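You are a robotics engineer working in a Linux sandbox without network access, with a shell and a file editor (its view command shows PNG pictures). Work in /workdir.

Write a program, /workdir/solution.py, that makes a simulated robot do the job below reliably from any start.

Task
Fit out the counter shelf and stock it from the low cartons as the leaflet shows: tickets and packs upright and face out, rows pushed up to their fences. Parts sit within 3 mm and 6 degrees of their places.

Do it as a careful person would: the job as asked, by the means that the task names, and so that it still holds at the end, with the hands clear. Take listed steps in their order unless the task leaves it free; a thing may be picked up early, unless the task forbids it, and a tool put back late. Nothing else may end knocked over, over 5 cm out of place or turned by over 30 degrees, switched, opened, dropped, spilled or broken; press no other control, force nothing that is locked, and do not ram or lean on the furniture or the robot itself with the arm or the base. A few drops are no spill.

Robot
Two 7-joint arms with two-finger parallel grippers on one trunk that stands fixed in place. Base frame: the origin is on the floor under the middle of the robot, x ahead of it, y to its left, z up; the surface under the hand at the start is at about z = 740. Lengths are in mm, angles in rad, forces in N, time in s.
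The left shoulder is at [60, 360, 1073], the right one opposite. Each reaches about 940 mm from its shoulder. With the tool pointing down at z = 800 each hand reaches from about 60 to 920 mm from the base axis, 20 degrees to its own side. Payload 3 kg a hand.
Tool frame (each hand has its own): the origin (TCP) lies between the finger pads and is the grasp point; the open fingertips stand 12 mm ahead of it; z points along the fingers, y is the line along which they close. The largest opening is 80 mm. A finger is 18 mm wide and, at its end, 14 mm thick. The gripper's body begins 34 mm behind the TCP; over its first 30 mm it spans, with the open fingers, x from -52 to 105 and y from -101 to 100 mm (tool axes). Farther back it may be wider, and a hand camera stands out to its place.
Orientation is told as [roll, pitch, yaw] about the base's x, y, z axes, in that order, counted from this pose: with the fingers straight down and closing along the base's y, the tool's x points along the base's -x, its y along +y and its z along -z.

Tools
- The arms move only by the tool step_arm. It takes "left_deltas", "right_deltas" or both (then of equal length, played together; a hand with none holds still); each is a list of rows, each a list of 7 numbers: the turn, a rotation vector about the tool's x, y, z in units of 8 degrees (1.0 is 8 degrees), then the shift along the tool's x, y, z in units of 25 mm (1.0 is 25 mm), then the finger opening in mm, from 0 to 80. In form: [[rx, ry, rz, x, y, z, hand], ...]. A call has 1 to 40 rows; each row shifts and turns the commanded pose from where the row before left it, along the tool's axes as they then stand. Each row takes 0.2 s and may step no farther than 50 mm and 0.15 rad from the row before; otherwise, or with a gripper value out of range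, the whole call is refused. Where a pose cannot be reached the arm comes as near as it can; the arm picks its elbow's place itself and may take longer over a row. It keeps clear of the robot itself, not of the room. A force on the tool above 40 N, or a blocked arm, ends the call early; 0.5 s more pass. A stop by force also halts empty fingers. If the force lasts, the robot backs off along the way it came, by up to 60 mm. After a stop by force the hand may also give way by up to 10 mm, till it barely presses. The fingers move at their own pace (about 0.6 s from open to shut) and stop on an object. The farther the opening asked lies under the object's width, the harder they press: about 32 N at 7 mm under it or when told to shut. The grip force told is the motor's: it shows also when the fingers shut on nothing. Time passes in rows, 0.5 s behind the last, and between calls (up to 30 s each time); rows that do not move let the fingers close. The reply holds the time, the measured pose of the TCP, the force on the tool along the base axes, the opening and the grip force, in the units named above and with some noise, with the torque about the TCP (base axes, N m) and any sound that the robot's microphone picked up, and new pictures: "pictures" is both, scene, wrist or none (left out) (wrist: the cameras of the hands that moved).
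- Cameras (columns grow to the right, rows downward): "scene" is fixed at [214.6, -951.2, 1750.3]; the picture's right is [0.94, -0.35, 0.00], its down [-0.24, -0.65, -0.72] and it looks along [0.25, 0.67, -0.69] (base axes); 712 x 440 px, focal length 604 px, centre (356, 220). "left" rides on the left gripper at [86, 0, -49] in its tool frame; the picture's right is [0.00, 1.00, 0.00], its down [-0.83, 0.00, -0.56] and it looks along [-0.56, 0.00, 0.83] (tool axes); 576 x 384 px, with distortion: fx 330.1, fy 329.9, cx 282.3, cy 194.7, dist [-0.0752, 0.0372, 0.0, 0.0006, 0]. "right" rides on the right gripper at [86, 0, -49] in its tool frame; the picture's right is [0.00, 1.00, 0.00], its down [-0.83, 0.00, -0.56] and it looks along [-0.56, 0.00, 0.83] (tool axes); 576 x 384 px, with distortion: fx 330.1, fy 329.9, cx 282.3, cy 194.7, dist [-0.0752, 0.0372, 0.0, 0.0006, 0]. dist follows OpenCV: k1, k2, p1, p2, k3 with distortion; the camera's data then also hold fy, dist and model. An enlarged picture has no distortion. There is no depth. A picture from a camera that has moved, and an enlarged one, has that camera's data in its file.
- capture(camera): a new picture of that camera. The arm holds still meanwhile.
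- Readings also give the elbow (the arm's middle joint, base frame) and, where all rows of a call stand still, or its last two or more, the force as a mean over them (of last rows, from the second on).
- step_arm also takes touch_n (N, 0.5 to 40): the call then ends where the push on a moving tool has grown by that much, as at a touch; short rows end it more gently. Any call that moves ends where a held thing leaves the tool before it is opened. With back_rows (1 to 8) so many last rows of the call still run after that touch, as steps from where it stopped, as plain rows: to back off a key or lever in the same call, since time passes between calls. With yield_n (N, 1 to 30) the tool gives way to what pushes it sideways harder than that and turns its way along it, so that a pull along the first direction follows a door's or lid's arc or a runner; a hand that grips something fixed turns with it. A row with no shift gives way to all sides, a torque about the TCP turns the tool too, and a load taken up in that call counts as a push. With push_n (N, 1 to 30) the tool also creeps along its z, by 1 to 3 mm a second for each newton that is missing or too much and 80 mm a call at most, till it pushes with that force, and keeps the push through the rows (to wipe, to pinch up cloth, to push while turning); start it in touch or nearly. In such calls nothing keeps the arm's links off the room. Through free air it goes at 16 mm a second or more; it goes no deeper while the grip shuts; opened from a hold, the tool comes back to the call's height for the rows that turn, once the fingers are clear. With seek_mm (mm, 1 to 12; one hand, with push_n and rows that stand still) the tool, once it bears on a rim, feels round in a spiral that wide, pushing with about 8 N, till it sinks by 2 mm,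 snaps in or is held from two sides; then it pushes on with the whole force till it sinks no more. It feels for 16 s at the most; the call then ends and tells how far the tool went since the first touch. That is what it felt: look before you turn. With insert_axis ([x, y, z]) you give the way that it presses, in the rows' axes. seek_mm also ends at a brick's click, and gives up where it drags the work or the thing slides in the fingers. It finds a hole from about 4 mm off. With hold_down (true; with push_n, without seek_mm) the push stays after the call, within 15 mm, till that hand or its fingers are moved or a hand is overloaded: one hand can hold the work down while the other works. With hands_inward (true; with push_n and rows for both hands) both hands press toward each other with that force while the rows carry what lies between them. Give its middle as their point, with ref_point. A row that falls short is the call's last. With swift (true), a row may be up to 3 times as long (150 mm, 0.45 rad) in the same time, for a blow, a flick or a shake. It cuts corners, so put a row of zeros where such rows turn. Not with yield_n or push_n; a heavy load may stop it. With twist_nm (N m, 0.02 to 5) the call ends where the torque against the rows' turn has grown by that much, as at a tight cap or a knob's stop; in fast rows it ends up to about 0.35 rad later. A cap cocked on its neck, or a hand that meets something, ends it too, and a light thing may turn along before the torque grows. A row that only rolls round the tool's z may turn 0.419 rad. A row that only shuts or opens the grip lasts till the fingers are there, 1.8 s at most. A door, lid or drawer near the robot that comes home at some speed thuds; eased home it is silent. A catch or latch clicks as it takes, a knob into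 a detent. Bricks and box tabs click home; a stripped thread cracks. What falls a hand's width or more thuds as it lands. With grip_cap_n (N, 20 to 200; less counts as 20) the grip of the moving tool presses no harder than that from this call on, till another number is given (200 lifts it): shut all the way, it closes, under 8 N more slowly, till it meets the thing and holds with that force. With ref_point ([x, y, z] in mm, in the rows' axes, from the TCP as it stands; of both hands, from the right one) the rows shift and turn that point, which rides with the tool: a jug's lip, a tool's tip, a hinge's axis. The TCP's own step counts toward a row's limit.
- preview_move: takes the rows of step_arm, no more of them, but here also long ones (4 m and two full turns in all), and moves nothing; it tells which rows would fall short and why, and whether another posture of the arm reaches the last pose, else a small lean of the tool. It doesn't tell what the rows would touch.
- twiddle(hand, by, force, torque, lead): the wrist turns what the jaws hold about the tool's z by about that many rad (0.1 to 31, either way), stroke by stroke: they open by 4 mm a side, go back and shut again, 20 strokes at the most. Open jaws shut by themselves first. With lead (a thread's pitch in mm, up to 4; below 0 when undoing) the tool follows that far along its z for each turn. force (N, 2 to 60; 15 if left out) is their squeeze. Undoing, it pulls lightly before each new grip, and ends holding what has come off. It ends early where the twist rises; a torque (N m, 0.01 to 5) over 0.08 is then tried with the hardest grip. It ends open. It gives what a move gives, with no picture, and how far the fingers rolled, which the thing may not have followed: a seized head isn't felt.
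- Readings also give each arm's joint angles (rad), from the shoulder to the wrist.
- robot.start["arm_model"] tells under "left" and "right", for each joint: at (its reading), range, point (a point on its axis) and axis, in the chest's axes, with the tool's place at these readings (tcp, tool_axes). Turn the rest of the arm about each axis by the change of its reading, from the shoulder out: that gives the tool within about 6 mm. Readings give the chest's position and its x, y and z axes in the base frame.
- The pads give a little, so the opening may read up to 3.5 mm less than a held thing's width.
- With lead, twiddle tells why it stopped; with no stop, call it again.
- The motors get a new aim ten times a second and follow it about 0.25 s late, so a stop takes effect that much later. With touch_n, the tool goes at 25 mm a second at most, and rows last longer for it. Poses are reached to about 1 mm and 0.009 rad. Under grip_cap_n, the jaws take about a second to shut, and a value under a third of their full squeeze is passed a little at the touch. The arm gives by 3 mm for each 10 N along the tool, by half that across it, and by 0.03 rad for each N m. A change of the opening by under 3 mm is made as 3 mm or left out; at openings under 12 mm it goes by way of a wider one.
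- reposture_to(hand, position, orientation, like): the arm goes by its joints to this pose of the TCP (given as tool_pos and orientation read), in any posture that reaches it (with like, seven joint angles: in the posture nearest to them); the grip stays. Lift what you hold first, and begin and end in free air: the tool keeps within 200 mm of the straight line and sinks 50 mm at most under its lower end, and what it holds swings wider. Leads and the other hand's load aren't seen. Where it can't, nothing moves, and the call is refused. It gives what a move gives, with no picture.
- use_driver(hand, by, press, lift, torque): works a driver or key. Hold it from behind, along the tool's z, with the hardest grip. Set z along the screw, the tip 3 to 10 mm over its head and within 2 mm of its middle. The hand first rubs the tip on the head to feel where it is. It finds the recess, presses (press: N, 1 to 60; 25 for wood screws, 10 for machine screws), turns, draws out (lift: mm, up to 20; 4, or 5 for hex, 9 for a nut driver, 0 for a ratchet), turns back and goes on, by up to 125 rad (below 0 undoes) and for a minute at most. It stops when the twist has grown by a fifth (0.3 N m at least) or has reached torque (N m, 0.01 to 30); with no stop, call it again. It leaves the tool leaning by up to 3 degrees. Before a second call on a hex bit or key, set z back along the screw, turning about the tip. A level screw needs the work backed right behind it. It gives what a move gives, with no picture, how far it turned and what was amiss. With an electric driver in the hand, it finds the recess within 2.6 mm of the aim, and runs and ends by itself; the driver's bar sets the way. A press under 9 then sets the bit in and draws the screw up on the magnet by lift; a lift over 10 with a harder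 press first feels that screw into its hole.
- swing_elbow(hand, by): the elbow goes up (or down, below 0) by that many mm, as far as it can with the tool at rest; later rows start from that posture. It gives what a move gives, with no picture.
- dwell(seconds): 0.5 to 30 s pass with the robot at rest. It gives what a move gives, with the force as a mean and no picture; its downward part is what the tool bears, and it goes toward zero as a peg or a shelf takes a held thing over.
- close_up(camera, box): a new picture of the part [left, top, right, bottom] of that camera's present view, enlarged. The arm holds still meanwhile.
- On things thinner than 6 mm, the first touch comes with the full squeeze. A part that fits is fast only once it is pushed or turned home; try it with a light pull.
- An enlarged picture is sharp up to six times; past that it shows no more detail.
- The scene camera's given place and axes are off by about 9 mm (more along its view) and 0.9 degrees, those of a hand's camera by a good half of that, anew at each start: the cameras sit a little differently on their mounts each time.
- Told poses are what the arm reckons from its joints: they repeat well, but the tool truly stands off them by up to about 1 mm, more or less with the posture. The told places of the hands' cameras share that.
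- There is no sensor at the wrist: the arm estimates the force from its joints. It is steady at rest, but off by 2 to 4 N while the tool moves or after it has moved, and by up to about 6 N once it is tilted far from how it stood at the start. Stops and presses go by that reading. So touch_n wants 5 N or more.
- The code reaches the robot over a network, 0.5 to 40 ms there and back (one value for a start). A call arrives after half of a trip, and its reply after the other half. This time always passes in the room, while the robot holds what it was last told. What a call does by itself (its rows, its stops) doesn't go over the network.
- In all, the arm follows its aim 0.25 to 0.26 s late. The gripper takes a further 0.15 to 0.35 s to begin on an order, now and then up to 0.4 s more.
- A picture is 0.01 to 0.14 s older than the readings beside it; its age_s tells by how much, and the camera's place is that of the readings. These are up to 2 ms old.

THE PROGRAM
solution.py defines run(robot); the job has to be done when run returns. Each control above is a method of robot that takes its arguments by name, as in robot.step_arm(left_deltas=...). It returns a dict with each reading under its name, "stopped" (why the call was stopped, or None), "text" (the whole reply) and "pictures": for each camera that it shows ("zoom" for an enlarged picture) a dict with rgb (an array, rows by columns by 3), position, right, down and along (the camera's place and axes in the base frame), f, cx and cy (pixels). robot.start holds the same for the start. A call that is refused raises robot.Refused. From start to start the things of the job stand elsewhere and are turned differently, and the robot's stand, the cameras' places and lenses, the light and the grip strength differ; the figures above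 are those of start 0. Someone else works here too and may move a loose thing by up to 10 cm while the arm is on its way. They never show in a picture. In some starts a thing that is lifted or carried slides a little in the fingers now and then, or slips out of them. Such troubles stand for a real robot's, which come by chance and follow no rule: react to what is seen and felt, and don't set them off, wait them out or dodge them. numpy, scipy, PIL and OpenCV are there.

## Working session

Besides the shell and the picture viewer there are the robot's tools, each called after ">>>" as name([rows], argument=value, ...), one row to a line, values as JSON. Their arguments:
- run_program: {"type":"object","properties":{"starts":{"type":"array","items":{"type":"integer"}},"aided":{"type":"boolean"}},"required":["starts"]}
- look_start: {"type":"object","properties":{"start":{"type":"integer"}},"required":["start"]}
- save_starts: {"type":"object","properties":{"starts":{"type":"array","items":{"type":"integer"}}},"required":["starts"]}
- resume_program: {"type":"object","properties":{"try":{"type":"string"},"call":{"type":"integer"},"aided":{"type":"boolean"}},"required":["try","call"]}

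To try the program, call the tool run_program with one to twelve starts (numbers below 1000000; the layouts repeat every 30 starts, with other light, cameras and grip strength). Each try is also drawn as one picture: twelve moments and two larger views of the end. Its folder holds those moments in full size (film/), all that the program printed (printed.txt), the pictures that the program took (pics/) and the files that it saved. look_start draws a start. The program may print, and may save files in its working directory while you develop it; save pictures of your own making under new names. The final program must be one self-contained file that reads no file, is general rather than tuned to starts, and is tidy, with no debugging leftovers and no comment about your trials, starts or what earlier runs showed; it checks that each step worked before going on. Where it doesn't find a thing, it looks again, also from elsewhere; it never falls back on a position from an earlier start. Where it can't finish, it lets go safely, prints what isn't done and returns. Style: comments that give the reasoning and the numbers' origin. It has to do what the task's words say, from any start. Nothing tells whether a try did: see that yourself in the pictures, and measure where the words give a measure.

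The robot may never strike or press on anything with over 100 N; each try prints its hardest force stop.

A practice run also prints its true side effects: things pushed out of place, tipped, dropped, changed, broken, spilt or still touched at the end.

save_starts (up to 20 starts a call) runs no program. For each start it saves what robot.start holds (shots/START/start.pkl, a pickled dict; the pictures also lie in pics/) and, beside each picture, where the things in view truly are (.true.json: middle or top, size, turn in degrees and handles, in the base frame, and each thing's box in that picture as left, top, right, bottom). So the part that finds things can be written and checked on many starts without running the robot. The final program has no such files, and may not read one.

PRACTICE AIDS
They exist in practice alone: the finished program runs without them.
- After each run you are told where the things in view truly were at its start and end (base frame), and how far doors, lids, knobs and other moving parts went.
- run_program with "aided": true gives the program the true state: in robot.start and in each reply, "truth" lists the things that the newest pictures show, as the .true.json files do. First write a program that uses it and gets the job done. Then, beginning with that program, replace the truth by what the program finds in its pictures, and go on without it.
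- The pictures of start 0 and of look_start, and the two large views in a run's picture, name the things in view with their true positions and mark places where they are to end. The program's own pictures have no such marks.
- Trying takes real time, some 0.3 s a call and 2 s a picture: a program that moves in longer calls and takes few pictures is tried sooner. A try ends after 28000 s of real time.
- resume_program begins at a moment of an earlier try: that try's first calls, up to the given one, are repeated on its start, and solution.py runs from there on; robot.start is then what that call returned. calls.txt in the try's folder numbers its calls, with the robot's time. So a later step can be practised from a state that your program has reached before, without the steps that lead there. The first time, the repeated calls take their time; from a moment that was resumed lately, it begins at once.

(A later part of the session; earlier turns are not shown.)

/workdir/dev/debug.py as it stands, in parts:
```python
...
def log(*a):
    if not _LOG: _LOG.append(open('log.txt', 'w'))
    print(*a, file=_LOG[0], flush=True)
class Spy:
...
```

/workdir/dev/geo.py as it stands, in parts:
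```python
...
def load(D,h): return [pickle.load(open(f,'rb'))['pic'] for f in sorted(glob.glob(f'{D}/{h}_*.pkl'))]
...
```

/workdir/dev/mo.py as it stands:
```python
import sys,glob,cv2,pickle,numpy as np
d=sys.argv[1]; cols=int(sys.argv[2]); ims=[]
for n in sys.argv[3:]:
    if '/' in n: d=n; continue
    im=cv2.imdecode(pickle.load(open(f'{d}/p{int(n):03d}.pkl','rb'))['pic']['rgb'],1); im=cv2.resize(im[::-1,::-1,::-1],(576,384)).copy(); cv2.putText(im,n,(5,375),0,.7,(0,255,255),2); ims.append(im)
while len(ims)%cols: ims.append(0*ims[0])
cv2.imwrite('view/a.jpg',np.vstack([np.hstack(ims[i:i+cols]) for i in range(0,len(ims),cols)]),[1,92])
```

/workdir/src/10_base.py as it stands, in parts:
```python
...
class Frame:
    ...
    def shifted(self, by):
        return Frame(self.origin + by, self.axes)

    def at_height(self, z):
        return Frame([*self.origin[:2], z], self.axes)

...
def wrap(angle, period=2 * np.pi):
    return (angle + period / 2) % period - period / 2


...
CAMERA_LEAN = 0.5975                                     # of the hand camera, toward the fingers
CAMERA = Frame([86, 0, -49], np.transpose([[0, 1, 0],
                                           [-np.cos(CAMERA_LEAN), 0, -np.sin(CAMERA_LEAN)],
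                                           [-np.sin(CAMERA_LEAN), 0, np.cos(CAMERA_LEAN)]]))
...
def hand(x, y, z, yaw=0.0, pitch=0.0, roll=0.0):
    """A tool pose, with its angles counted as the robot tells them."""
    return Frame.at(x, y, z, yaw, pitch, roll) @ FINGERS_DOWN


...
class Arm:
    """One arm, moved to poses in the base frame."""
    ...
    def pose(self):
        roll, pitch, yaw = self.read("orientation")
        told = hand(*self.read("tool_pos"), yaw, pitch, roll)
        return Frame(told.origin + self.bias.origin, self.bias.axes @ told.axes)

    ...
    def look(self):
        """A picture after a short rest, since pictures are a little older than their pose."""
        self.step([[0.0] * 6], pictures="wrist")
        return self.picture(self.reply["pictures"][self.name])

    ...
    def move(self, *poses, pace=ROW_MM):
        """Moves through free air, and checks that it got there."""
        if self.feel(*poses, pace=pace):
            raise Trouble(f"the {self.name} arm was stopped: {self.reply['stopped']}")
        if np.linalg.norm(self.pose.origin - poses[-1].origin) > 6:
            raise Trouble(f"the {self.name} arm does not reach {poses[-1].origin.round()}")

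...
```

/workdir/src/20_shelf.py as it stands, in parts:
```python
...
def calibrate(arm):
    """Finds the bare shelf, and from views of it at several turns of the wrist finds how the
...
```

>>> resume_program(try="runs/009_start4", call=152, aided=true)

```text
start 4: the program crashed; ended at 249 s after 22 calls; force stops 0; side effects: none; picture: runs/013_start4/film.png
truly, at the start (base frame, mm): lane divider middle [363.0, 100.0, 774.0], turned -90.0 degrees; lane divider middle [363.0, -100.0, 774.0], turned -90.0 degrees; lane divider middle [394.0, 100.0, 774.0], turned -90.0 degrees; lane divider middle [394.0, -100.0, 774.0], turned -90.0 degrees; long front fence middle [332.0, 149.0, 767.0], turned -90.0 degrees; blue price ticket middle [301.0, -125.0, 771.0], turned -90.0 degrees; short front fence middle [332.0, 0.0, 767.0], turned -90.0 degrees; yellow price ticket middle [301.0, 125.0, 771.0], turned -90.0 degrees; long front fence middle [332.0, -149.0, 767.0], turned -90.0 degrees; purple price ticket middle [301.0, 0.0, 771.0], turned -90.0 degrees; lavender wipes pack middle [386.0, 331.0, 787.0], turned -76.0 degrees; pocket wipes pack middle [448.0, 344.0, 777.0], turned -79.0 degrees; travel wipes pack middle [509.0, 358.0, 776.0], turned -76.0 degrees; lavender wipes pack middle [571.0, 372.0, 787.0], turned 102.0 degrees; pocket wipes pack middle [632.0, 386.0, 777.0], turned -75.0 degrees; travel wipes pack middle [354.0, -328.0, 776.0], turned -91.0 degrees
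truly, at the end (base frame, mm): lane divider middle [543.0, 204.0, 784.0], turned 0.0 degrees; lane divider middle [543.0, -56.0, 784.0], turned -180.0 degrees; lane divider middle [543.0, 54.0, 784.0], turned 0.0 degrees; lane divider middle [543.0, -206.0, 784.0], turned -180.0 degrees; long front fence middle [464.0, 130.0, 777.0], turned -90.0 degrees; blue price ticket middle [301.0, -125.0, 771.0], turned -90.0 degrees; short front fence middle [465.0, 0.0, 778.0], turned -90.0 degrees; yellow price ticket middle [303.0, 125.0, 771.0], turned -90.0 degrees; long front fence middle [465.0, -131.0, 777.0], turned -90.0 degrees; purple price ticket middle [303.0, 0.0, 771.0], turned -90.0 degrees; lavender wipes pack middle [386.0, 331.0, 787.0], turned -76.0 degrees; pocket wipes pack middle [448.0, 344.0, 777.0], turned -79.0 degrees; travel wipes pack middle [509.0, 358.0, 776.0], turned -76.0 degrees; lavender wipes pack middle [571.0, 372.0, 787.0], turned 102.0 degrees; pocket wipes pack middle [632.0, 386.0, 777.0], turned -75.0 degrees; lavender wipes pack middle [417.0, -330.0, 787.0], turned -94.0 degrees
Traceback (most recent call last):
  File "solution.py", line 503, in run
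    t=min([x for x in robot.truth if x['name'].startswith(name) and x['centre'][1]*a.side>250],key=lambda x:x['centre'][0]); log('==',t)
ValueError: min() iterable argument is empty
```

```bash
cd /workdir && cut -c1-200 runs/013_start4/log.txt; ls runs/013_start4; python3 -c "
import pickle,glob
for f in sorted(glob.glob('runs/013_start4/p*.pkl')):
    d=pickle.load(open(f,'rb')); print(f,len(d['truth']),[(t['name'][:5],t['centre'][:2]) for t in d['truth'] if 'pack' in t['name']])
"
```

```text
   #1 t208.6 l n1 [382.6, 491.1, 1048.2] [0.0, -0.004, -0.808] F[-1.0, -0.8, 0.6] w16.1/16 g0.3 {'pictures': 'both'} 
   #1 t208.6 r n1 [303.5, -0.3, 790.3] [0.004, -0.005, 1.576] F[2.6, 2.0, 2.1] w22.0/22 g0.0 {'pictures': 'both'} 
   #2 t210.0 r n4 [303.0, -0.2, 950.1] [0.0, -0.002, 1.574] F[3.6, 0.2, -0.7] w22.0/22 g0.1  
   #3 t214.7 r n17 [523.7, -360.3, 1040.5] [0.007, 0.597, 0.005] F[3.7, 0.4, 1.6] w80.0/80 g0.1  
   #4 t215.4 r n1 [523.6, -360.8, 1040.4] [0.005, 0.597, 0.007] F[3.0, -1.2, 2.7] w80.0/80 g0.0 {'pictures': 'wrist'} 
carton 4
== {'name': 'travel wipes pack', 'centre': [354.0, -328.0, 776.0], 'size': [130.0, 36.0, 64.0], 'yaw': -91.0, 'tilt': 0, 'foot_top_z': [744.0, 808.0]}
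   #5 t218.3 r n12 [354.5, -284.4, 870.3] [0.0, 0.598, 1.548] F[2.0, 0.7, -0.1] w80.0/80 g0.0  
   #6 t219.0 r n1 [354.7, -284.9, 870.3] [0.002, 0.597, 1.544] F[1.4, 0.6, -0.5] w80.0/80 g0.0 {'pictures': 'wrist'} 
top 6
   #7 t221.0 r n6 [354.3, -328.7, 826.0] [0.007, 0.002, 1.56] F[2.8, 1.9, -0.2] w48.0/48 g0.1  
   #8 t222.6 r n1 [354.0, -328.8, 799.9] [0.0, 0.0, 1.552] F[1.9, -0.8, 1.7] w48.0/48 g0.1 {'touch_n': 8} 
   #9 t224.9 r n2 [354.1, -328.6, 799.8] [0.0, 0.0, 1.552] F[2.7, -1.1, -0.4] w36.0/0 g16.5 {'grip_cap_n': 20} 
   #10 t225.6 r n1 [354.1, -328.6, 799.9] [0.0, 0.0, 1.552] F[2.7, -1.0, -0.8] w36.0/0 g17.0 {'pictures': 'wrist'} 
gripped 10
   #11 t230.1 r n17 [490.3, 130.3, 873.6] [0.0, 0.0, 1.564] F[2.5, 0.6, -2.9] w36.0/0 g16.2  
   #12 t230.8 r n1 [490.2, 129.9, 872.9] [0.0, 0.002, 1.564] F[2.9, 1.9, -2.6] w36.0/0 g16.6 {'pictures': 'wrist'} 
carried 12
held [('tra', array([ 22.88, 130.29,  80.82]), -90.0, 0)]
   #13 t232.2 r n4 [486.5, 129.8, 831.7] [0.003, -0.005, 1.573] F[4.3, -0.1, -3.3] w36.0/0 g17.0  
   #14 t233.9 r n7 [485.5, 130.5, 823.8] [0.002, 0.003, 1.573] F[3.3, 1.8, 1.9] w36.0/0 g16.0 {'touch_n': 5} stopped in row 6 (right hand): the force on the tool changed by as much as was asked; the c
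down [-0.4   0.36  0.3 ]
   #15 t235.3 r n2 [485.5, 130.4, 823.8] [0.002, 0.003, 1.573] F[3.5, 1.9, 1.5] w38.8/39 g0.0  
   #16 t236.6 r n4 [485.0, 130.3, 868.6] [0.002, 0.003, 1.573] F[4.3, 1.5, 0.6] w38.8/39 g0.1  
   #17 t239.8 r n13 [520.2, 130.1, 868.6] [0.0, 0.14, -0.003] F[3.7, 0.5, 0.6] w55.8/56 g0.1  
   #18 t240.5 r n1 [520.3, 130.1, 868.8] [0.0, 0.139, 0.0] F[4.1, 0.0, 0.2] w55.8/56 g0.1 {'pictures': 'wrist'} 
set [('tra', array([ 17.88, 130.29,  31.82]), -90.0, 0)]
   #19 t244.1 r n15 [485.7, 173.2, 892.7] [0.0, 0.597, 1.574] F[2.6, 1.3, 1.4] w80.0/80 g0.0  
   #20 t244.8 r n1 [485.9, 173.1, 892.8] [0.0, 0.595, 1.575] F[2.8, 1.1, 1.3] w80.0/80 g0.0 {'pictures': 'wrist'} 
end [('tra', array([ 17.88, 130.29,  31.82]), -90.0, 0)]
lane 20
   #21 t248.4 r n15 [522.3, -360.9, 1041.7] [-0.002, 0.601, -0.003] F[3.9, 1.4, 1.1] w80.0/80 g0.1  
   #22 t249.1 r n1 [522.5, -361.2, 1041.8] [-0.003, 0.601, -0.003] F[3.0, 1.0, 0.3] w80.0/80 g0.0 {'pictures': 'wrist'} 
carton 22
calls.txt
film
film.png
log.txt
p004.pkl
p006.pkl
p010.pkl
p012.pkl
p018.pkl
p020.pkl
p022.pkl
pics
printed.txt
solution.py
runs/013_start4/p004.pkl 16 [('laven', [386.0, 331.0]), ('pocke', [448.0, 344.0]), ('trave', [509.0, 358.0]), ('laven', [571.0, 372.0]), ('pocke', [632.0, 386.0]), ('trave', [354.0, -328.0])]
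runs/013_start4/p006.pkl 16 [('laven', [386.0, 331.0]), ('pocke', [448.0, 344.0]), ('trave', [509.0, 358.0]), ('laven', [571.0, 372.0]), ('pocke', [632.0, 386.0]), ('trave', [354.0, -328.0]), ('laven', [417.0, -330.0])]
runs/013_start4/p010.pkl 16 [('laven', [386.0, 331.0]), ('pocke', [448.0, 344.0]), ('trave', [509.0, 358.0]), ('laven', [571.0, 372.0]), ('pocke', [632.0, 386.0]), ('trave', [354.0, -328.0]), ('laven', [417.0, -330.0])]
runs/013_start4/p012.pkl 16 [('laven', [386.0, 331.0]), ('pocke', [448.0, 344.0]), ('trave', [509.0, 358.0]), ('laven', [571.0, 372.0]), ('pocke', [632.0, 386.0]), ('trave', [490.0, 131.0]), ('laven', [417.0, -330.0])]
runs/013_start4/p018.pkl 16 [('laven', [386.0, 331.0]), ('pocke', [448.0, 344.0]), ('trave', [509.0, 358.0]), ('laven', [571.0, 372.0]), ('pocke', [632.0, 386.0]), ('trave', [485.0, 131.0]), ('laven', [417.0, -330.0])]
runs/013_start4/p020.pkl 16 [('laven', [386.0, 331.0]), ('pocke', [448.0, 344.0]), ('trave', [509.0, 358.0]), ('laven', [571.0, 372.0]), ('pocke', [632.0, 386.0]), ('trave', [485.0, 131.0]), ('laven', [417.0, -330.0])]
runs/013_start4/p022.pkl 16 [('laven', [386.0, 331.0]), ('pocke', [448.0, 344.0]), ('trave', [509.0, 358.0]), ('laven', [571.0, 372.0]), ('pocke', [632.0, 386.0]), ('laven', [417.0, -330.0])]
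```

```bash
cd /workdir && python3 dev/mo.py runs/013_start4 3 4 6 10 12 18 20
```

```text
(no output)
```

View /workdir/view/a.jpg

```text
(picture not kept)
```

```bash
cd /workdir
cat > dev/exp4.py <<'E'
def run(robot):
    robot=Spy(robot); L,R=Arm(robot,'left'),Arm(robot,'right')
    rng=np.random.default_rng(int(robot.start['truth'][0]['centre'][0]))
    def park(a): a.move(a.pose.at_height(max(a.pose.origin[2],950)),hand(380,40+a.side*450,1050,-a.side*0.8))
    def over(x,y,z,yaw):
        h=hand(0,0,0,yaw,CAMERA_LEAN); return h.shifted(np.array([x,y,z])-h(CAMERA.origin))
    T=robot.start['truth']; index=[]
    def shot(a,pose,tag,t=None):
        try: a.move(pose)
        except Trouble as e: print(tag,e)
        a.look(); index.append((robot.n,tag,t)); _pk.dump(index,open('index.pk','wb'))
    park(R)
    for a in (L,R):
        calibrate(a); log(a.name,a.mount*[1,1,1,1e3,1e3,1e3],a.shelf.origin,a.shelf.yaw*1e3,a.bleed)
        shot(a,over(*a.shelf([-125,0,0])[:2],1110,0),'rack')
        f=[t for t in T if t['name'].startswith('short')][0]['centre']
        P=[t for t in T if 'pack' not in t['name'] and t['size'][1]<6]
        seen=set()
        for t in P:
            d=t['centre'][1]-f[1]
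            mine = d*a.side>40 or (abs(d)<=40 and ('fence' in t['name'])==(a is L))
            if not mine or t['name'] in seen: continue
            seen.add(t['name'])
            shot(a,over(*(t['centre'][:2]+rng.normal(0,1.5,2)),t['foot_top_z'][1]+155,np.radians(t['yaw']+90)-a.side*np.pi/2),'plate',t)
        a.move(a.pose.at_height(950))
        shot(a,over(*a.shelf([40,a.side*360,0])[:2],1150,-a.side*np.pi/2),'carton')
        K=[t for t in T if 'pack' in t['name'] and (t['centre'][1]-f[1])*a.side>0]
        if a is R:
            t=K[0]; y=np.radians(t['yaw']+90); K=[t]+[dict(t,name=n,foot_top_z=[744,z],guess=True,centre=np.array(t['centre'])+63*(i+1)*np.array([np.cos(y),np.sin(y),0])) for i,(n,z) in enumerate([('lavender',830),('pocket',810)])]
        for t in K:
            shot(a,over(*(t['centre'][:2]+rng.normal(0,2.5,2)),t['foot_top_z'][1]+155,wrap(np.radians(t['yaw']+90),np.pi)-a.side*np.pi/2),'pack',t)
        park(a)
    print(L.shelf.origin-R.shelf.origin)
E
cat src/10_base.py src/20_shelf.py dev/debug.py dev/exp4.py > solution.py
```

```text
(no output)
```

>>> run_program(starts=[0,1,2,3,5,11,16,20], aided=true)

```text
start 0: the program ran to its end; ended at 97 s after 65 calls; force stops 0; side effects: none; picture: runs/014_start0/film.png
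truly, at the start (base frame, mm): lane divider middle [515.0, 76.0, 774.0], turned -90.0 degrees; lane divider middle [513.0, -124.0, 774.0], turned -90.0 degrees; lane divider middle [546.0, 76.0, 774.0], turned -90.0 degrees; lane divider middle [544.0, -124.0, 774.0], turned -90.0 degrees; long front fence middle [484.0, 125.0, 767.0], turned -90.0 degrees; blue price ticket middle [451.0, -149.0, 771.0], turned -90.0 degrees; short front fence middle [483.0, -24.0, 767.0], turned -90.0 degrees; yellow price ticket middle [453.0, 101.0, 771.0], turned -90.0 degrees; long front fence middle [482.0, -173.0, 767.0], turned -90.0 degrees; purple price ticket middle [452.0, -24.0, 771.0], turned -90.0 degrees; lavender wipes pack middle [527.0, 381.0, 787.0], turned -98.0 degrees; pocket wipes pack middle [589.0, 370.0, 777.0], turned -102.0 degrees; travel wipes pack middle [651.0, 359.0, 776.0], turned -99.0 degrees; lavender wipes pack middle [713.0, 349.0, 787.0], turned 79.0 degrees; pocket wipes pack middle [775.0, 338.0, 777.0], turned -98.0 degrees; travel wipes pack middle [486.0, -354.0, 776.0], turned -90.0 degrees
truly, at the end (base frame, mm): lane divider middle [515.0, 76.0, 774.0], turned -90.0 degrees; lane divider middle [513.0, -124.0, 774.0], turned -90.0 degrees; lane divider middle [546.0, 76.0, 774.0], turned -90.0 degrees; lane divider middle [544.0, -124.0, 774.0], turned -90.0 degrees; long front fence middle [484.0, 125.0, 767.0], turned -90.0 degrees; blue price ticket middle [451.0, -149.0, 771.0], turned -90.0 degrees; short front fence middle [483.0, -24.0, 767.0], turned -90.0 degrees; yellow price ticket middle [453.0, 101.0, 771.0], turned -90.0 degrees; long front fence middle [482.0, -173.0, 767.0], turned -90.0 degrees; purple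 price ticket middle [452.0, -24.0, 771.0], turned -90.0 degrees; lavender wipes pack middle [527.0, 381.0, 787.0], turned -98.0 degrees; pocket wipes pack middle [589.0, 370.0, 777.0], turned -102.0 degrees; travel wipes pack middle [651.0, 359.0, 776.0], turned -99.0 degrees; lavender wipes pack middle [713.0, 349.0, 787.0], turned 79.0 degrees; pocket wipes pack middle [775.0, 338.0, 777.0], turned -98.0 degrees; travel wipes pack middle [486.0, -354.0, 776.0], turned -90.0 degrees
[-0.89  0.51 -0.36]

start 1: the program ran to its end; ended at 96 s after 65 calls; force stops 0; side effects: none; picture: runs/014_start1/film.png
truly, at the start (base frame, mm): lane divider middle [452.0, 51.0, 774.0], turned -92.0 degrees; lane divider middle [444.0, -148.0, 774.0], turned -92.0 degrees; lane divider middle [483.0, 50.0, 774.0], turned -92.0 degrees; lane divider middle [475.0, -150.0, 774.0], turned -92.0 degrees; long front fence middle [423.0, 102.0, 767.0], turned -92.0 degrees; blue price ticket middle [381.0, -171.0, 771.0], turned -92.0 degrees; short front fence middle [417.0, -47.0, 767.0], turned -92.0 degrees; yellow price ticket middle [391.0, 79.0, 771.0], turned -92.0 degrees; long front fence middle [411.0, -196.0, 767.0], turned -92.0 degrees; purple price ticket middle [386.0, -46.0, 771.0], turned -92.0 degrees; lavender wipes pack middle [421.0, 322.0, 787.0], turned -98.0 degrees; pocket wipes pack middle [483.0, 311.0, 777.0], turned -102.0 degrees; travel wipes pack middle [545.0, 300.0, 776.0], turned -99.0 degrees; lavender wipes pack middle [607.0, 290.0, 787.0], turned 79.0 degrees; pocket wipes pack middle [669.0, 279.0, 777.0], turned -98.0 degrees; travel wipes pack middle [513.0, -372.0, 776.0], turned -95.0 degrees
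truly, at the end (base frame, mm): lane divider middle [452.0, 51.0, 774.0], turned -92.0 degrees; lane divider middle [444.0, -148.0, 774.0], turned -92.0 degrees; lane divider middle [483.0, 50.0, 774.0], turned -92.0 degrees; lane divider middle [475.0, -150.0, 774.0], turned -92.0 degrees; long front fence middle [423.0, 102.0, 767.0], turned -92.0 degrees; blue price ticket middle [381.0, -171.0, 771.0], turned -92.0 degrees; short front fence middle [417.0, -47.0, 767.0], turned -92.0 degrees; yellow price ticket middle [391.0, 79.0, 771.0], turned -92.0 degrees; long front fence middle [411.0, -196.0, 767.0], turned -92.0 degrees; purple price ticket middle [386.0, -46.0, 771.0], turned -92.0 degrees; lavender wipes pack middle [421.0, 322.0, 787.0], turned -98.0 degrees; pocket wipes pack middle [483.0, 311.0, 777.0], turned -102.0 degrees; travel wipes pack middle [545.0, 300.0, 776.0], turned -99.0 degrees; lavender wipes pack middle [607.0, 290.0, 787.0], turned 79.0 degrees; pocket wipes pack middle [669.0, 279.0, 777.0], turned -98.0 degrees; travel wipes pack middle [513.0, -372.0, 776.0], turned -95.0 degrees
[0.22 0.8  0.91]

start 2: the program ran to its end; ended at 98 s after 65 calls; force stops 0; side effects: none; picture: runs/014_start2/film.png
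truly, at the start (base frame, mm): lane divider middle [396.0, 257.0, 774.0], turned -90.0 degrees; lane divider middle [394.0, 57.0, 774.0], turned -90.0 degrees; lane divider middle [427.0, 257.0, 774.0], turned -90.0 degrees; lane divider middle [425.0, 57.0, 774.0], turned -90.0 degrees; long front fence middle [365.0, 307.0, 767.0], turned -90.0 degrees; blue price ticket middle [332.0, 33.0, 771.0], turned -90.0 degrees; short front fence middle [364.0, 158.0, 767.0], turned -90.0 degrees; yellow price ticket middle [334.0, 283.0, 771.0], turned -90.0 degrees; long front fence middle [363.0, 9.0, 767.0], turned -90.0 degrees; purple price ticket middle [333.0, 158.0, 771.0], turned -90.0 degrees; lavender wipes pack middle [422.0, 498.0, 787.0], turned -80.0 degrees; pocket wipes pack middle [485.0, 507.0, 777.0], turned -84.0 degrees; travel wipes pack middle [547.0, 516.0, 776.0], turned -81.0 degrees; lavender wipes pack middle [609.0, 525.0, 787.0], turned 97.0 degrees; pocket wipes pack middle [672.0, 534.0, 777.0], turned -80.0 degrees; travel wipes pack middle [421.0, -189.0, 776.0], turned -87.0 degrees
truly, at the end (base frame, mm): lane divider middle [396.0, 257.0, 774.0], turned -90.0 degrees; lane divider middle [394.0, 57.0, 774.0], turned -90.0 degrees; lane divider middle [427.0, 257.0, 774.0], turned -90.0 degrees; lane divider middle [425.0, 57.0, 774.0], turned -90.0 degrees; long front fence middle [365.0, 307.0, 767.0], turned -90.0 degrees; blue price ticket middle [332.0, 33.0, 771.0], turned -90.0 degrees; short front fence middle [364.0, 158.0, 767.0], turned -90.0 degrees; yellow price ticket middle [334.0, 283.0, 771.0], turned -90.0 degrees; long front fence middle [363.0, 9.0, 767.0], turned -90.0 degrees; purple price ticket middle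 [333.0, 158.0, 771.0], turned -90.0 degrees; lavender wipes pack middle [422.0, 498.0, 787.0], turned -80.0 degrees; pocket wipes pack middle [485.0, 507.0, 777.0], turned -84.0 degrees; travel wipes pack middle [547.0, 516.0, 776.0], turned -81.0 degrees; lavender wipes pack middle [609.0, 525.0, 787.0], turned 97.0 degrees; pocket wipes pack middle [672.0, 534.0, 777.0], turned -80.0 degrees; travel wipes pack middle [421.0, -189.0, 776.0], turned -87.0 degrees
[-0.35  0.83 -0.16]

start 3: the program ran to its end; ended at 98 s after 65 calls; force stops 0; side effects: none; picture: runs/014_start3/film.png
truly, at the start (base frame, mm): lane divider middle [413.0, 200.0, 774.0], turned -90.0 degrees; lane divider middle [413.0, 0.0, 774.0], turned -90.0 degrees; lane divider middle [444.0, 200.0, 774.0], turned -90.0 degrees; lane divider middle [444.0, 0.0, 774.0], turned -90.0 degrees; long front fence middle [382.0, 249.0, 767.0], turned -90.0 degrees; blue price ticket middle [351.0, -25.0, 771.0], turned -90.0 degrees; short front fence middle [382.0, 100.0, 767.0], turned -90.0 degrees; yellow price ticket middle [351.0, 225.0, 771.0], turned -90.0 degrees; long front fence middle [382.0, -49.0, 767.0], turned -90.0 degrees; purple price ticket middle [351.0, 100.0, 771.0], turned -90.0 degrees; lavender wipes pack middle [432.0, 509.0, 787.0], turned -107.0 degrees; pocket wipes pack middle [492.0, 489.0, 777.0], turned -110.0 degrees; travel wipes pack middle [552.0, 469.0, 776.0], turned -107.0 degrees; lavender wipes pack middle [612.0, 450.0, 787.0], turned 71.0 degrees; pocket wipes pack middle [671.0, 430.0, 777.0], turned -106.0 degrees; travel wipes pack middle [402.0, -243.0, 776.0], turned -84.0 degrees
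truly, at the end (base frame, mm): lane divider middle [413.0, 200.0, 774.0], turned -90.0 degrees; lane divider middle [413.0, 0.0, 774.0], turned -90.0 degrees; lane divider middle [444.0, 200.0, 774.0], turned -90.0 degrees; lane divider middle [444.0, 0.0, 774.0], turned -90.0 degrees; long front fence middle [382.0, 249.0, 767.0], turned -90.0 degrees; blue price ticket middle [351.0, -25.0, 771.0], turned -90.0 degrees; short front fence middle [382.0, 100.0, 767.0], turned -90.0 degrees; yellow price ticket middle [351.0, 225.0, 771.0], turned -90.0 degrees; long front fence middle [382.0, -49.0, 767.0], turned -90.0 degrees; purple price ticket middle [351.0, 100.0, 771.0], turned -90.0 degrees; lavender wipes pack middle [432.0, 509.0, 787.0], turned -107.0 degrees; pocket wipes pack middle [492.0, 489.0, 777.0], turned -110.0 degrees; travel wipes pack middle [552.0, 469.0, 776.0], turned -107.0 degrees; lavender wipes pack middle [612.0, 450.0, 787.0], turned 71.0 degrees; pocket wipes pack middle [671.0, 430.0, 777.0], turned -106.0 degrees; travel wipes pack middle [402.0, -243.0, 776.0], turned -84.0 degrees
[ 0.44 -0.68  1.21]

start 5: the program ran to its end; ended at 103 s after 65 calls; force stops 0; side effects: none; picture: runs/014_start5/film.png
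truly, at the start (base frame, mm): lane divider middle [462.0, 161.0, 774.0], turned -91.0 degrees; lane divider middle [460.0, -39.0, 774.0], turned -91.0 degrees; lane divider middle [493.0, 161.0, 774.0], turned -91.0 degrees; lane divider middle [491.0, -39.0, 774.0], turned -91.0 degrees; long front fence middle [432.0, 210.0, 767.0], turned -91.0 degrees; blue price ticket middle [398.0, -64.0, 771.0], turned -91.0 degrees; short front fence middle [430.0, 61.0, 767.0], turned -91.0 degrees; yellow price ticket middle [400.0, 186.0, 771.0], turned -91.0 degrees; long front fence middle [429.0, -88.0, 767.0], turned -91.0 degrees; purple price ticket middle [399.0, 61.0, 771.0], turned -91.0 degrees; lavender wipes pack middle [410.0, 389.0, 787.0], turned -84.0 degrees; pocket wipes pack middle [473.0, 395.0, 777.0], turned -87.0 degrees; travel wipes pack middle [536.0, 400.0, 776.0], turned -84.0 degrees; lavender wipes pack middle [599.0, 405.0, 787.0], turned 94.0 degrees; pocket wipes pack middle [661.0, 410.0, 777.0], turned -83.0 degrees; lavender wipes pack middle [466.0, -277.0, 787.0], turned -94.0 degrees
truly, at the end (base frame, mm): lane divider middle [462.0, 161.0, 774.0], turned -91.0 degrees; lane divider middle [460.0, -39.0, 774.0], turned -91.0 degrees; lane divider middle [493.0, 161.0, 774.0], turned -91.0 degrees; lane divider middle [491.0, -39.0, 774.0], turned -91.0 degrees; long front fence middle [432.0, 210.0, 767.0], turned -91.0 degrees; blue price ticket middle [398.0, -64.0, 771.0], turned -91.0 degrees; short front fence middle [430.0, 61.0, 767.0], turned -91.0 degrees; yellow price ticket middle [400.0, 186.0, 771.0], turned -91.0 degrees; long front fence middle [429.0, -88.0, 767.0], turned -91.0 degrees; purple price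 ticket middle [399.0, 61.0, 771.0], turned -91.0 degrees; lavender wipes pack middle [410.0, 389.0, 787.0], turned -84.0 degrees; pocket wipes pack middle [473.0, 395.0, 777.0], turned -87.0 degrees; travel wipes pack middle [536.0, 400.0, 776.0], turned -84.0 degrees; lavender wipes pack middle [599.0, 405.0, 787.0], turned 94.0 degrees; pocket wipes pack middle [661.0, 410.0, 777.0], turned -83.0 degrees; travel wipes pack middle [403.0, -274.0, 776.0], turned -91.0 degrees
[-1.45 -1.49  0.42]

start 11: the program ran to its end; ended at 100 s after 65 calls; force stops 0; side effects: none; picture: runs/014_start11/film.png
truly, at the start (base frame, mm): lane divider middle [517.0, 238.0, 774.0], turned -93.0 degrees; lane divider middle [507.0, 38.0, 774.0], turned -93.0 degrees; lane divider middle [548.0, 236.0, 774.0], turned -93.0 degrees; lane divider middle [538.0, 36.0, 774.0], turned -93.0 degrees; long front fence middle [488.0, 288.0, 767.0], turned -93.0 degrees; blue price ticket middle [443.0, 16.0, 771.0], turned -93.0 degrees; short front fence middle [481.0, 139.0, 767.0], turned -93.0 degrees; yellow price ticket middle [456.0, 266.0, 771.0], turned -93.0 degrees; long front fence middle [473.0, -10.0, 767.0], turned -93.0 degrees; purple price ticket middle [450.0, 141.0, 771.0], turned -93.0 degrees; lavender wipes pack middle [593.0, 481.0, 787.0], turned -76.0 degrees; pocket wipes pack middle [654.0, 495.0, 777.0], turned -79.0 degrees; travel wipes pack middle [716.0, 508.0, 776.0], turned -76.0 degrees; lavender wipes pack middle [777.0, 522.0, 787.0], turned 102.0 degrees; pocket wipes pack middle [838.0, 536.0, 777.0], turned -75.0 degrees; travel wipes pack middle [533.0, -187.0, 776.0], turned -92.0 degrees
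truly, at the end (base frame, mm): lane divider middle [517.0, 238.0, 774.0], turned -93.0 degrees; lane divider middle [507.0, 38.0, 774.0], turned -93.0 degrees; lane divider middle [538.0, 36.0, 774.0], turned -93.0 degrees; long front fence middle [488.0, 288.0, 767.0], turned -93.0 degrees; blue price ticket middle [443.0, 16.0, 771.0], turned -93.0 degrees; short front fence middle [481.0, 139.0, 767.0], turned -93.0 degrees; yellow price ticket middle [456.0, 266.0, 771.0], turned -93.0 degrees; long front fence middle [473.0, -10.0, 767.0], turned -93.0 degrees; purple price ticket middle [450.0, 141.0, 771.0], turned -93.0 degrees; lavender wipes pack middle [593.0, 481.0, 787.0], turned -76.0 degrees; pocket wipes pack middle [654.0, 495.0, 777.0], turned -79.0 degrees; travel wipes pack middle [716.0, 508.0, 776.0], turned -76.0 degrees; lavender wipes pack middle [777.0, 522.0, 787.0], turned 102.0 degrees; pocket wipes pack middle [838.0, 536.0, 777.0], turned -75.0 degrees; travel wipes pack middle [533.0, -187.0, 776.0], turned -92.0 degrees; lavender wipes pack middle [596.0, -190.0, 787.0], turned -95.0 degrees
pack the left arm does not reach [848. 494. 876.]
rack the right arm does not reach [ 536.  149. 1021.]
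[0.77 1.63 0.3 ]

start 16: the program ran to its end; ended at 99 s after 65 calls; force stops 0; side effects: none; picture: runs/014_start16/film.png
truly, at the start (base frame, mm): lane divider middle [344.0, 145.0, 774.0], turned -86.0 degrees; lane divider middle [357.0, -54.0, 774.0], turned -86.0 degrees; lane divider middle [374.0, 147.0, 774.0], turned -86.0 degrees; lane divider middle [388.0, -52.0, 774.0], turned -86.0 degrees; long front fence middle [309.0, 192.0, 767.0], turned -86.0 degrees; blue price ticket middle [297.0, -84.0, 771.0], turned -86.0 degrees; short front fence middle [320.0, 43.0, 767.0], turned -86.0 degrees; yellow price ticket middle [280.0, 166.0, 771.0], turned -86.0 degrees; long front fence middle [330.0, -105.0, 767.0], turned -86.0 degrees; purple price ticket middle [289.0, 41.0, 771.0], turned -86.0 degrees; lavender wipes pack middle [341.0, 452.0, 787.0], turned -104.0 degrees; pocket wipes pack middle [402.0, 435.0, 777.0], turned -107.0 degrees; travel wipes pack middle [463.0, 418.0, 776.0], turned -104.0 degrees; lavender wipes pack middle [523.0, 401.0, 787.0], turned 74.0 degrees; pocket wipes pack middle [584.0, 384.0, 777.0], turned -103.0 degrees; travel wipes pack middle [304.0, -281.0, 776.0], turned -89.0 degrees
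truly, at the end (base frame, mm): lane divider middle [344.0, 145.0, 774.0], turned -86.0 degrees; lane divider middle [357.0, -54.0, 774.0], turned -86.0 degrees; lane divider middle [374.0, 147.0, 774.0], turned -86.0 degrees; lane divider middle [388.0, -52.0, 774.0], turned -86.0 degrees; long front fence middle [309.0, 192.0, 767.0], turned -86.0 degrees; blue price ticket middle [297.0, -84.0, 771.0], turned -86.0 degrees; short front fence middle [320.0, 43.0, 767.0], turned -86.0 degrees; yellow price ticket middle [280.0, 166.0, 771.0], turned -86.0 degrees; long front fence middle [330.0, -105.0, 767.0], turned -86.0 degrees; purple price ticket middle [289.0, 41.0, 771.0], turned -86.0 degrees; lavender wipes pack middle [341.0, 452.0, 787.0], turned -104.0 degrees; pocket wipes pack middle [402.0, 435.0, 777.0], turned -107.0 degrees; travel wipes pack middle [463.0, 418.0, 776.0], turned -104.0 degrees; lavender wipes pack middle [523.0, 401.0, 787.0], turned 74.0 degrees; pocket wipes pack middle [584.0, 384.0, 777.0], turned -103.0 degrees; travel wipes pack middle [304.0, -281.0, 776.0], turned -89.0 degrees
pack the left arm does not reach [329. 408. 896.]
[-0.98  0.75  0.94]

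start 20: the program ran to its end; ended at 97 s after 65 calls; force stops 0; side effects: none; picture: runs/014_start20/film.png
truly, at the start (base frame, mm): lane divider middle [360.0, 32.0, 774.0], turned -90.0 degrees; lane divider middle [362.0, -168.0, 774.0], turned -90.0 degrees; lane divider middle [391.0, 32.0, 774.0], turned -90.0 degrees; lane divider middle [393.0, -168.0, 774.0], turned -90.0 degrees; long front fence middle [329.0, 81.0, 767.0], turned -90.0 degrees; blue price ticket middle [300.0, -193.0, 771.0], turned -90.0 degrees; short front fence middle [330.0, -68.0, 767.0], turned -90.0 degrees; yellow price ticket middle [298.0, 57.0, 771.0], turned -90.0 degrees; long front fence middle [331.0, -217.0, 767.0], turned -90.0 degrees; purple price ticket middle [299.0, -68.0, 771.0], turned -90.0 degrees; lavender wipes pack middle [341.0, 309.0, 787.0], turned -89.0 degrees; pocket wipes pack middle [404.0, 308.0, 777.0], turned -92.0 degrees; travel wipes pack middle [467.0, 308.0, 776.0], turned -89.0 degrees; lavender wipes pack middle [530.0, 307.0, 787.0], turned 89.0 degrees; pocket wipes pack middle [593.0, 306.0, 777.0], turned -88.0 degrees; travel wipes pack middle [345.0, -397.0, 776.0], turned -87.0 degrees
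truly, at the end (base frame, mm): lane divider middle [360.0, 32.0, 774.0], turned -90.0 degrees; lane divider middle [362.0, -168.0, 774.0], turned -90.0 degrees; lane divider middle [391.0, 32.0, 774.0], turned -90.0 degrees; lane divider middle [393.0, -168.0, 774.0], turned -90.0 degrees; long front fence middle [329.0, 81.0, 767.0], turned -90.0 degrees; blue price ticket middle [300.0, -193.0, 771.0], turned -90.0 degrees; short front fence middle [330.0, -68.0, 767.0], turned -90.0 degrees; yellow price ticket middle [298.0, 57.0, 771.0], turned -90.0 degrees; long front fence middle [331.0, -217.0, 767.0], turned -90.0 degrees; purple price ticket middle [299.0, -68.0, 771.0], turned -90.0 degrees; lavender wipes pack middle [341.0, 309.0, 787.0], turned -89.0 degrees; pocket wipes pack middle [404.0, 308.0, 777.0], turned -92.0 degrees; travel wipes pack middle [467.0, 308.0, 776.0], turned -89.0 degrees; lavender wipes pack middle [530.0, 307.0, 787.0], turned 89.0 degrees; pocket wipes pack middle [593.0, 306.0, 777.0], turned -88.0 degrees; travel wipes pack middle [345.0, -397.0, 776.0], turned -87.0 degrees
[-2.1  -0.97  0.63]
```

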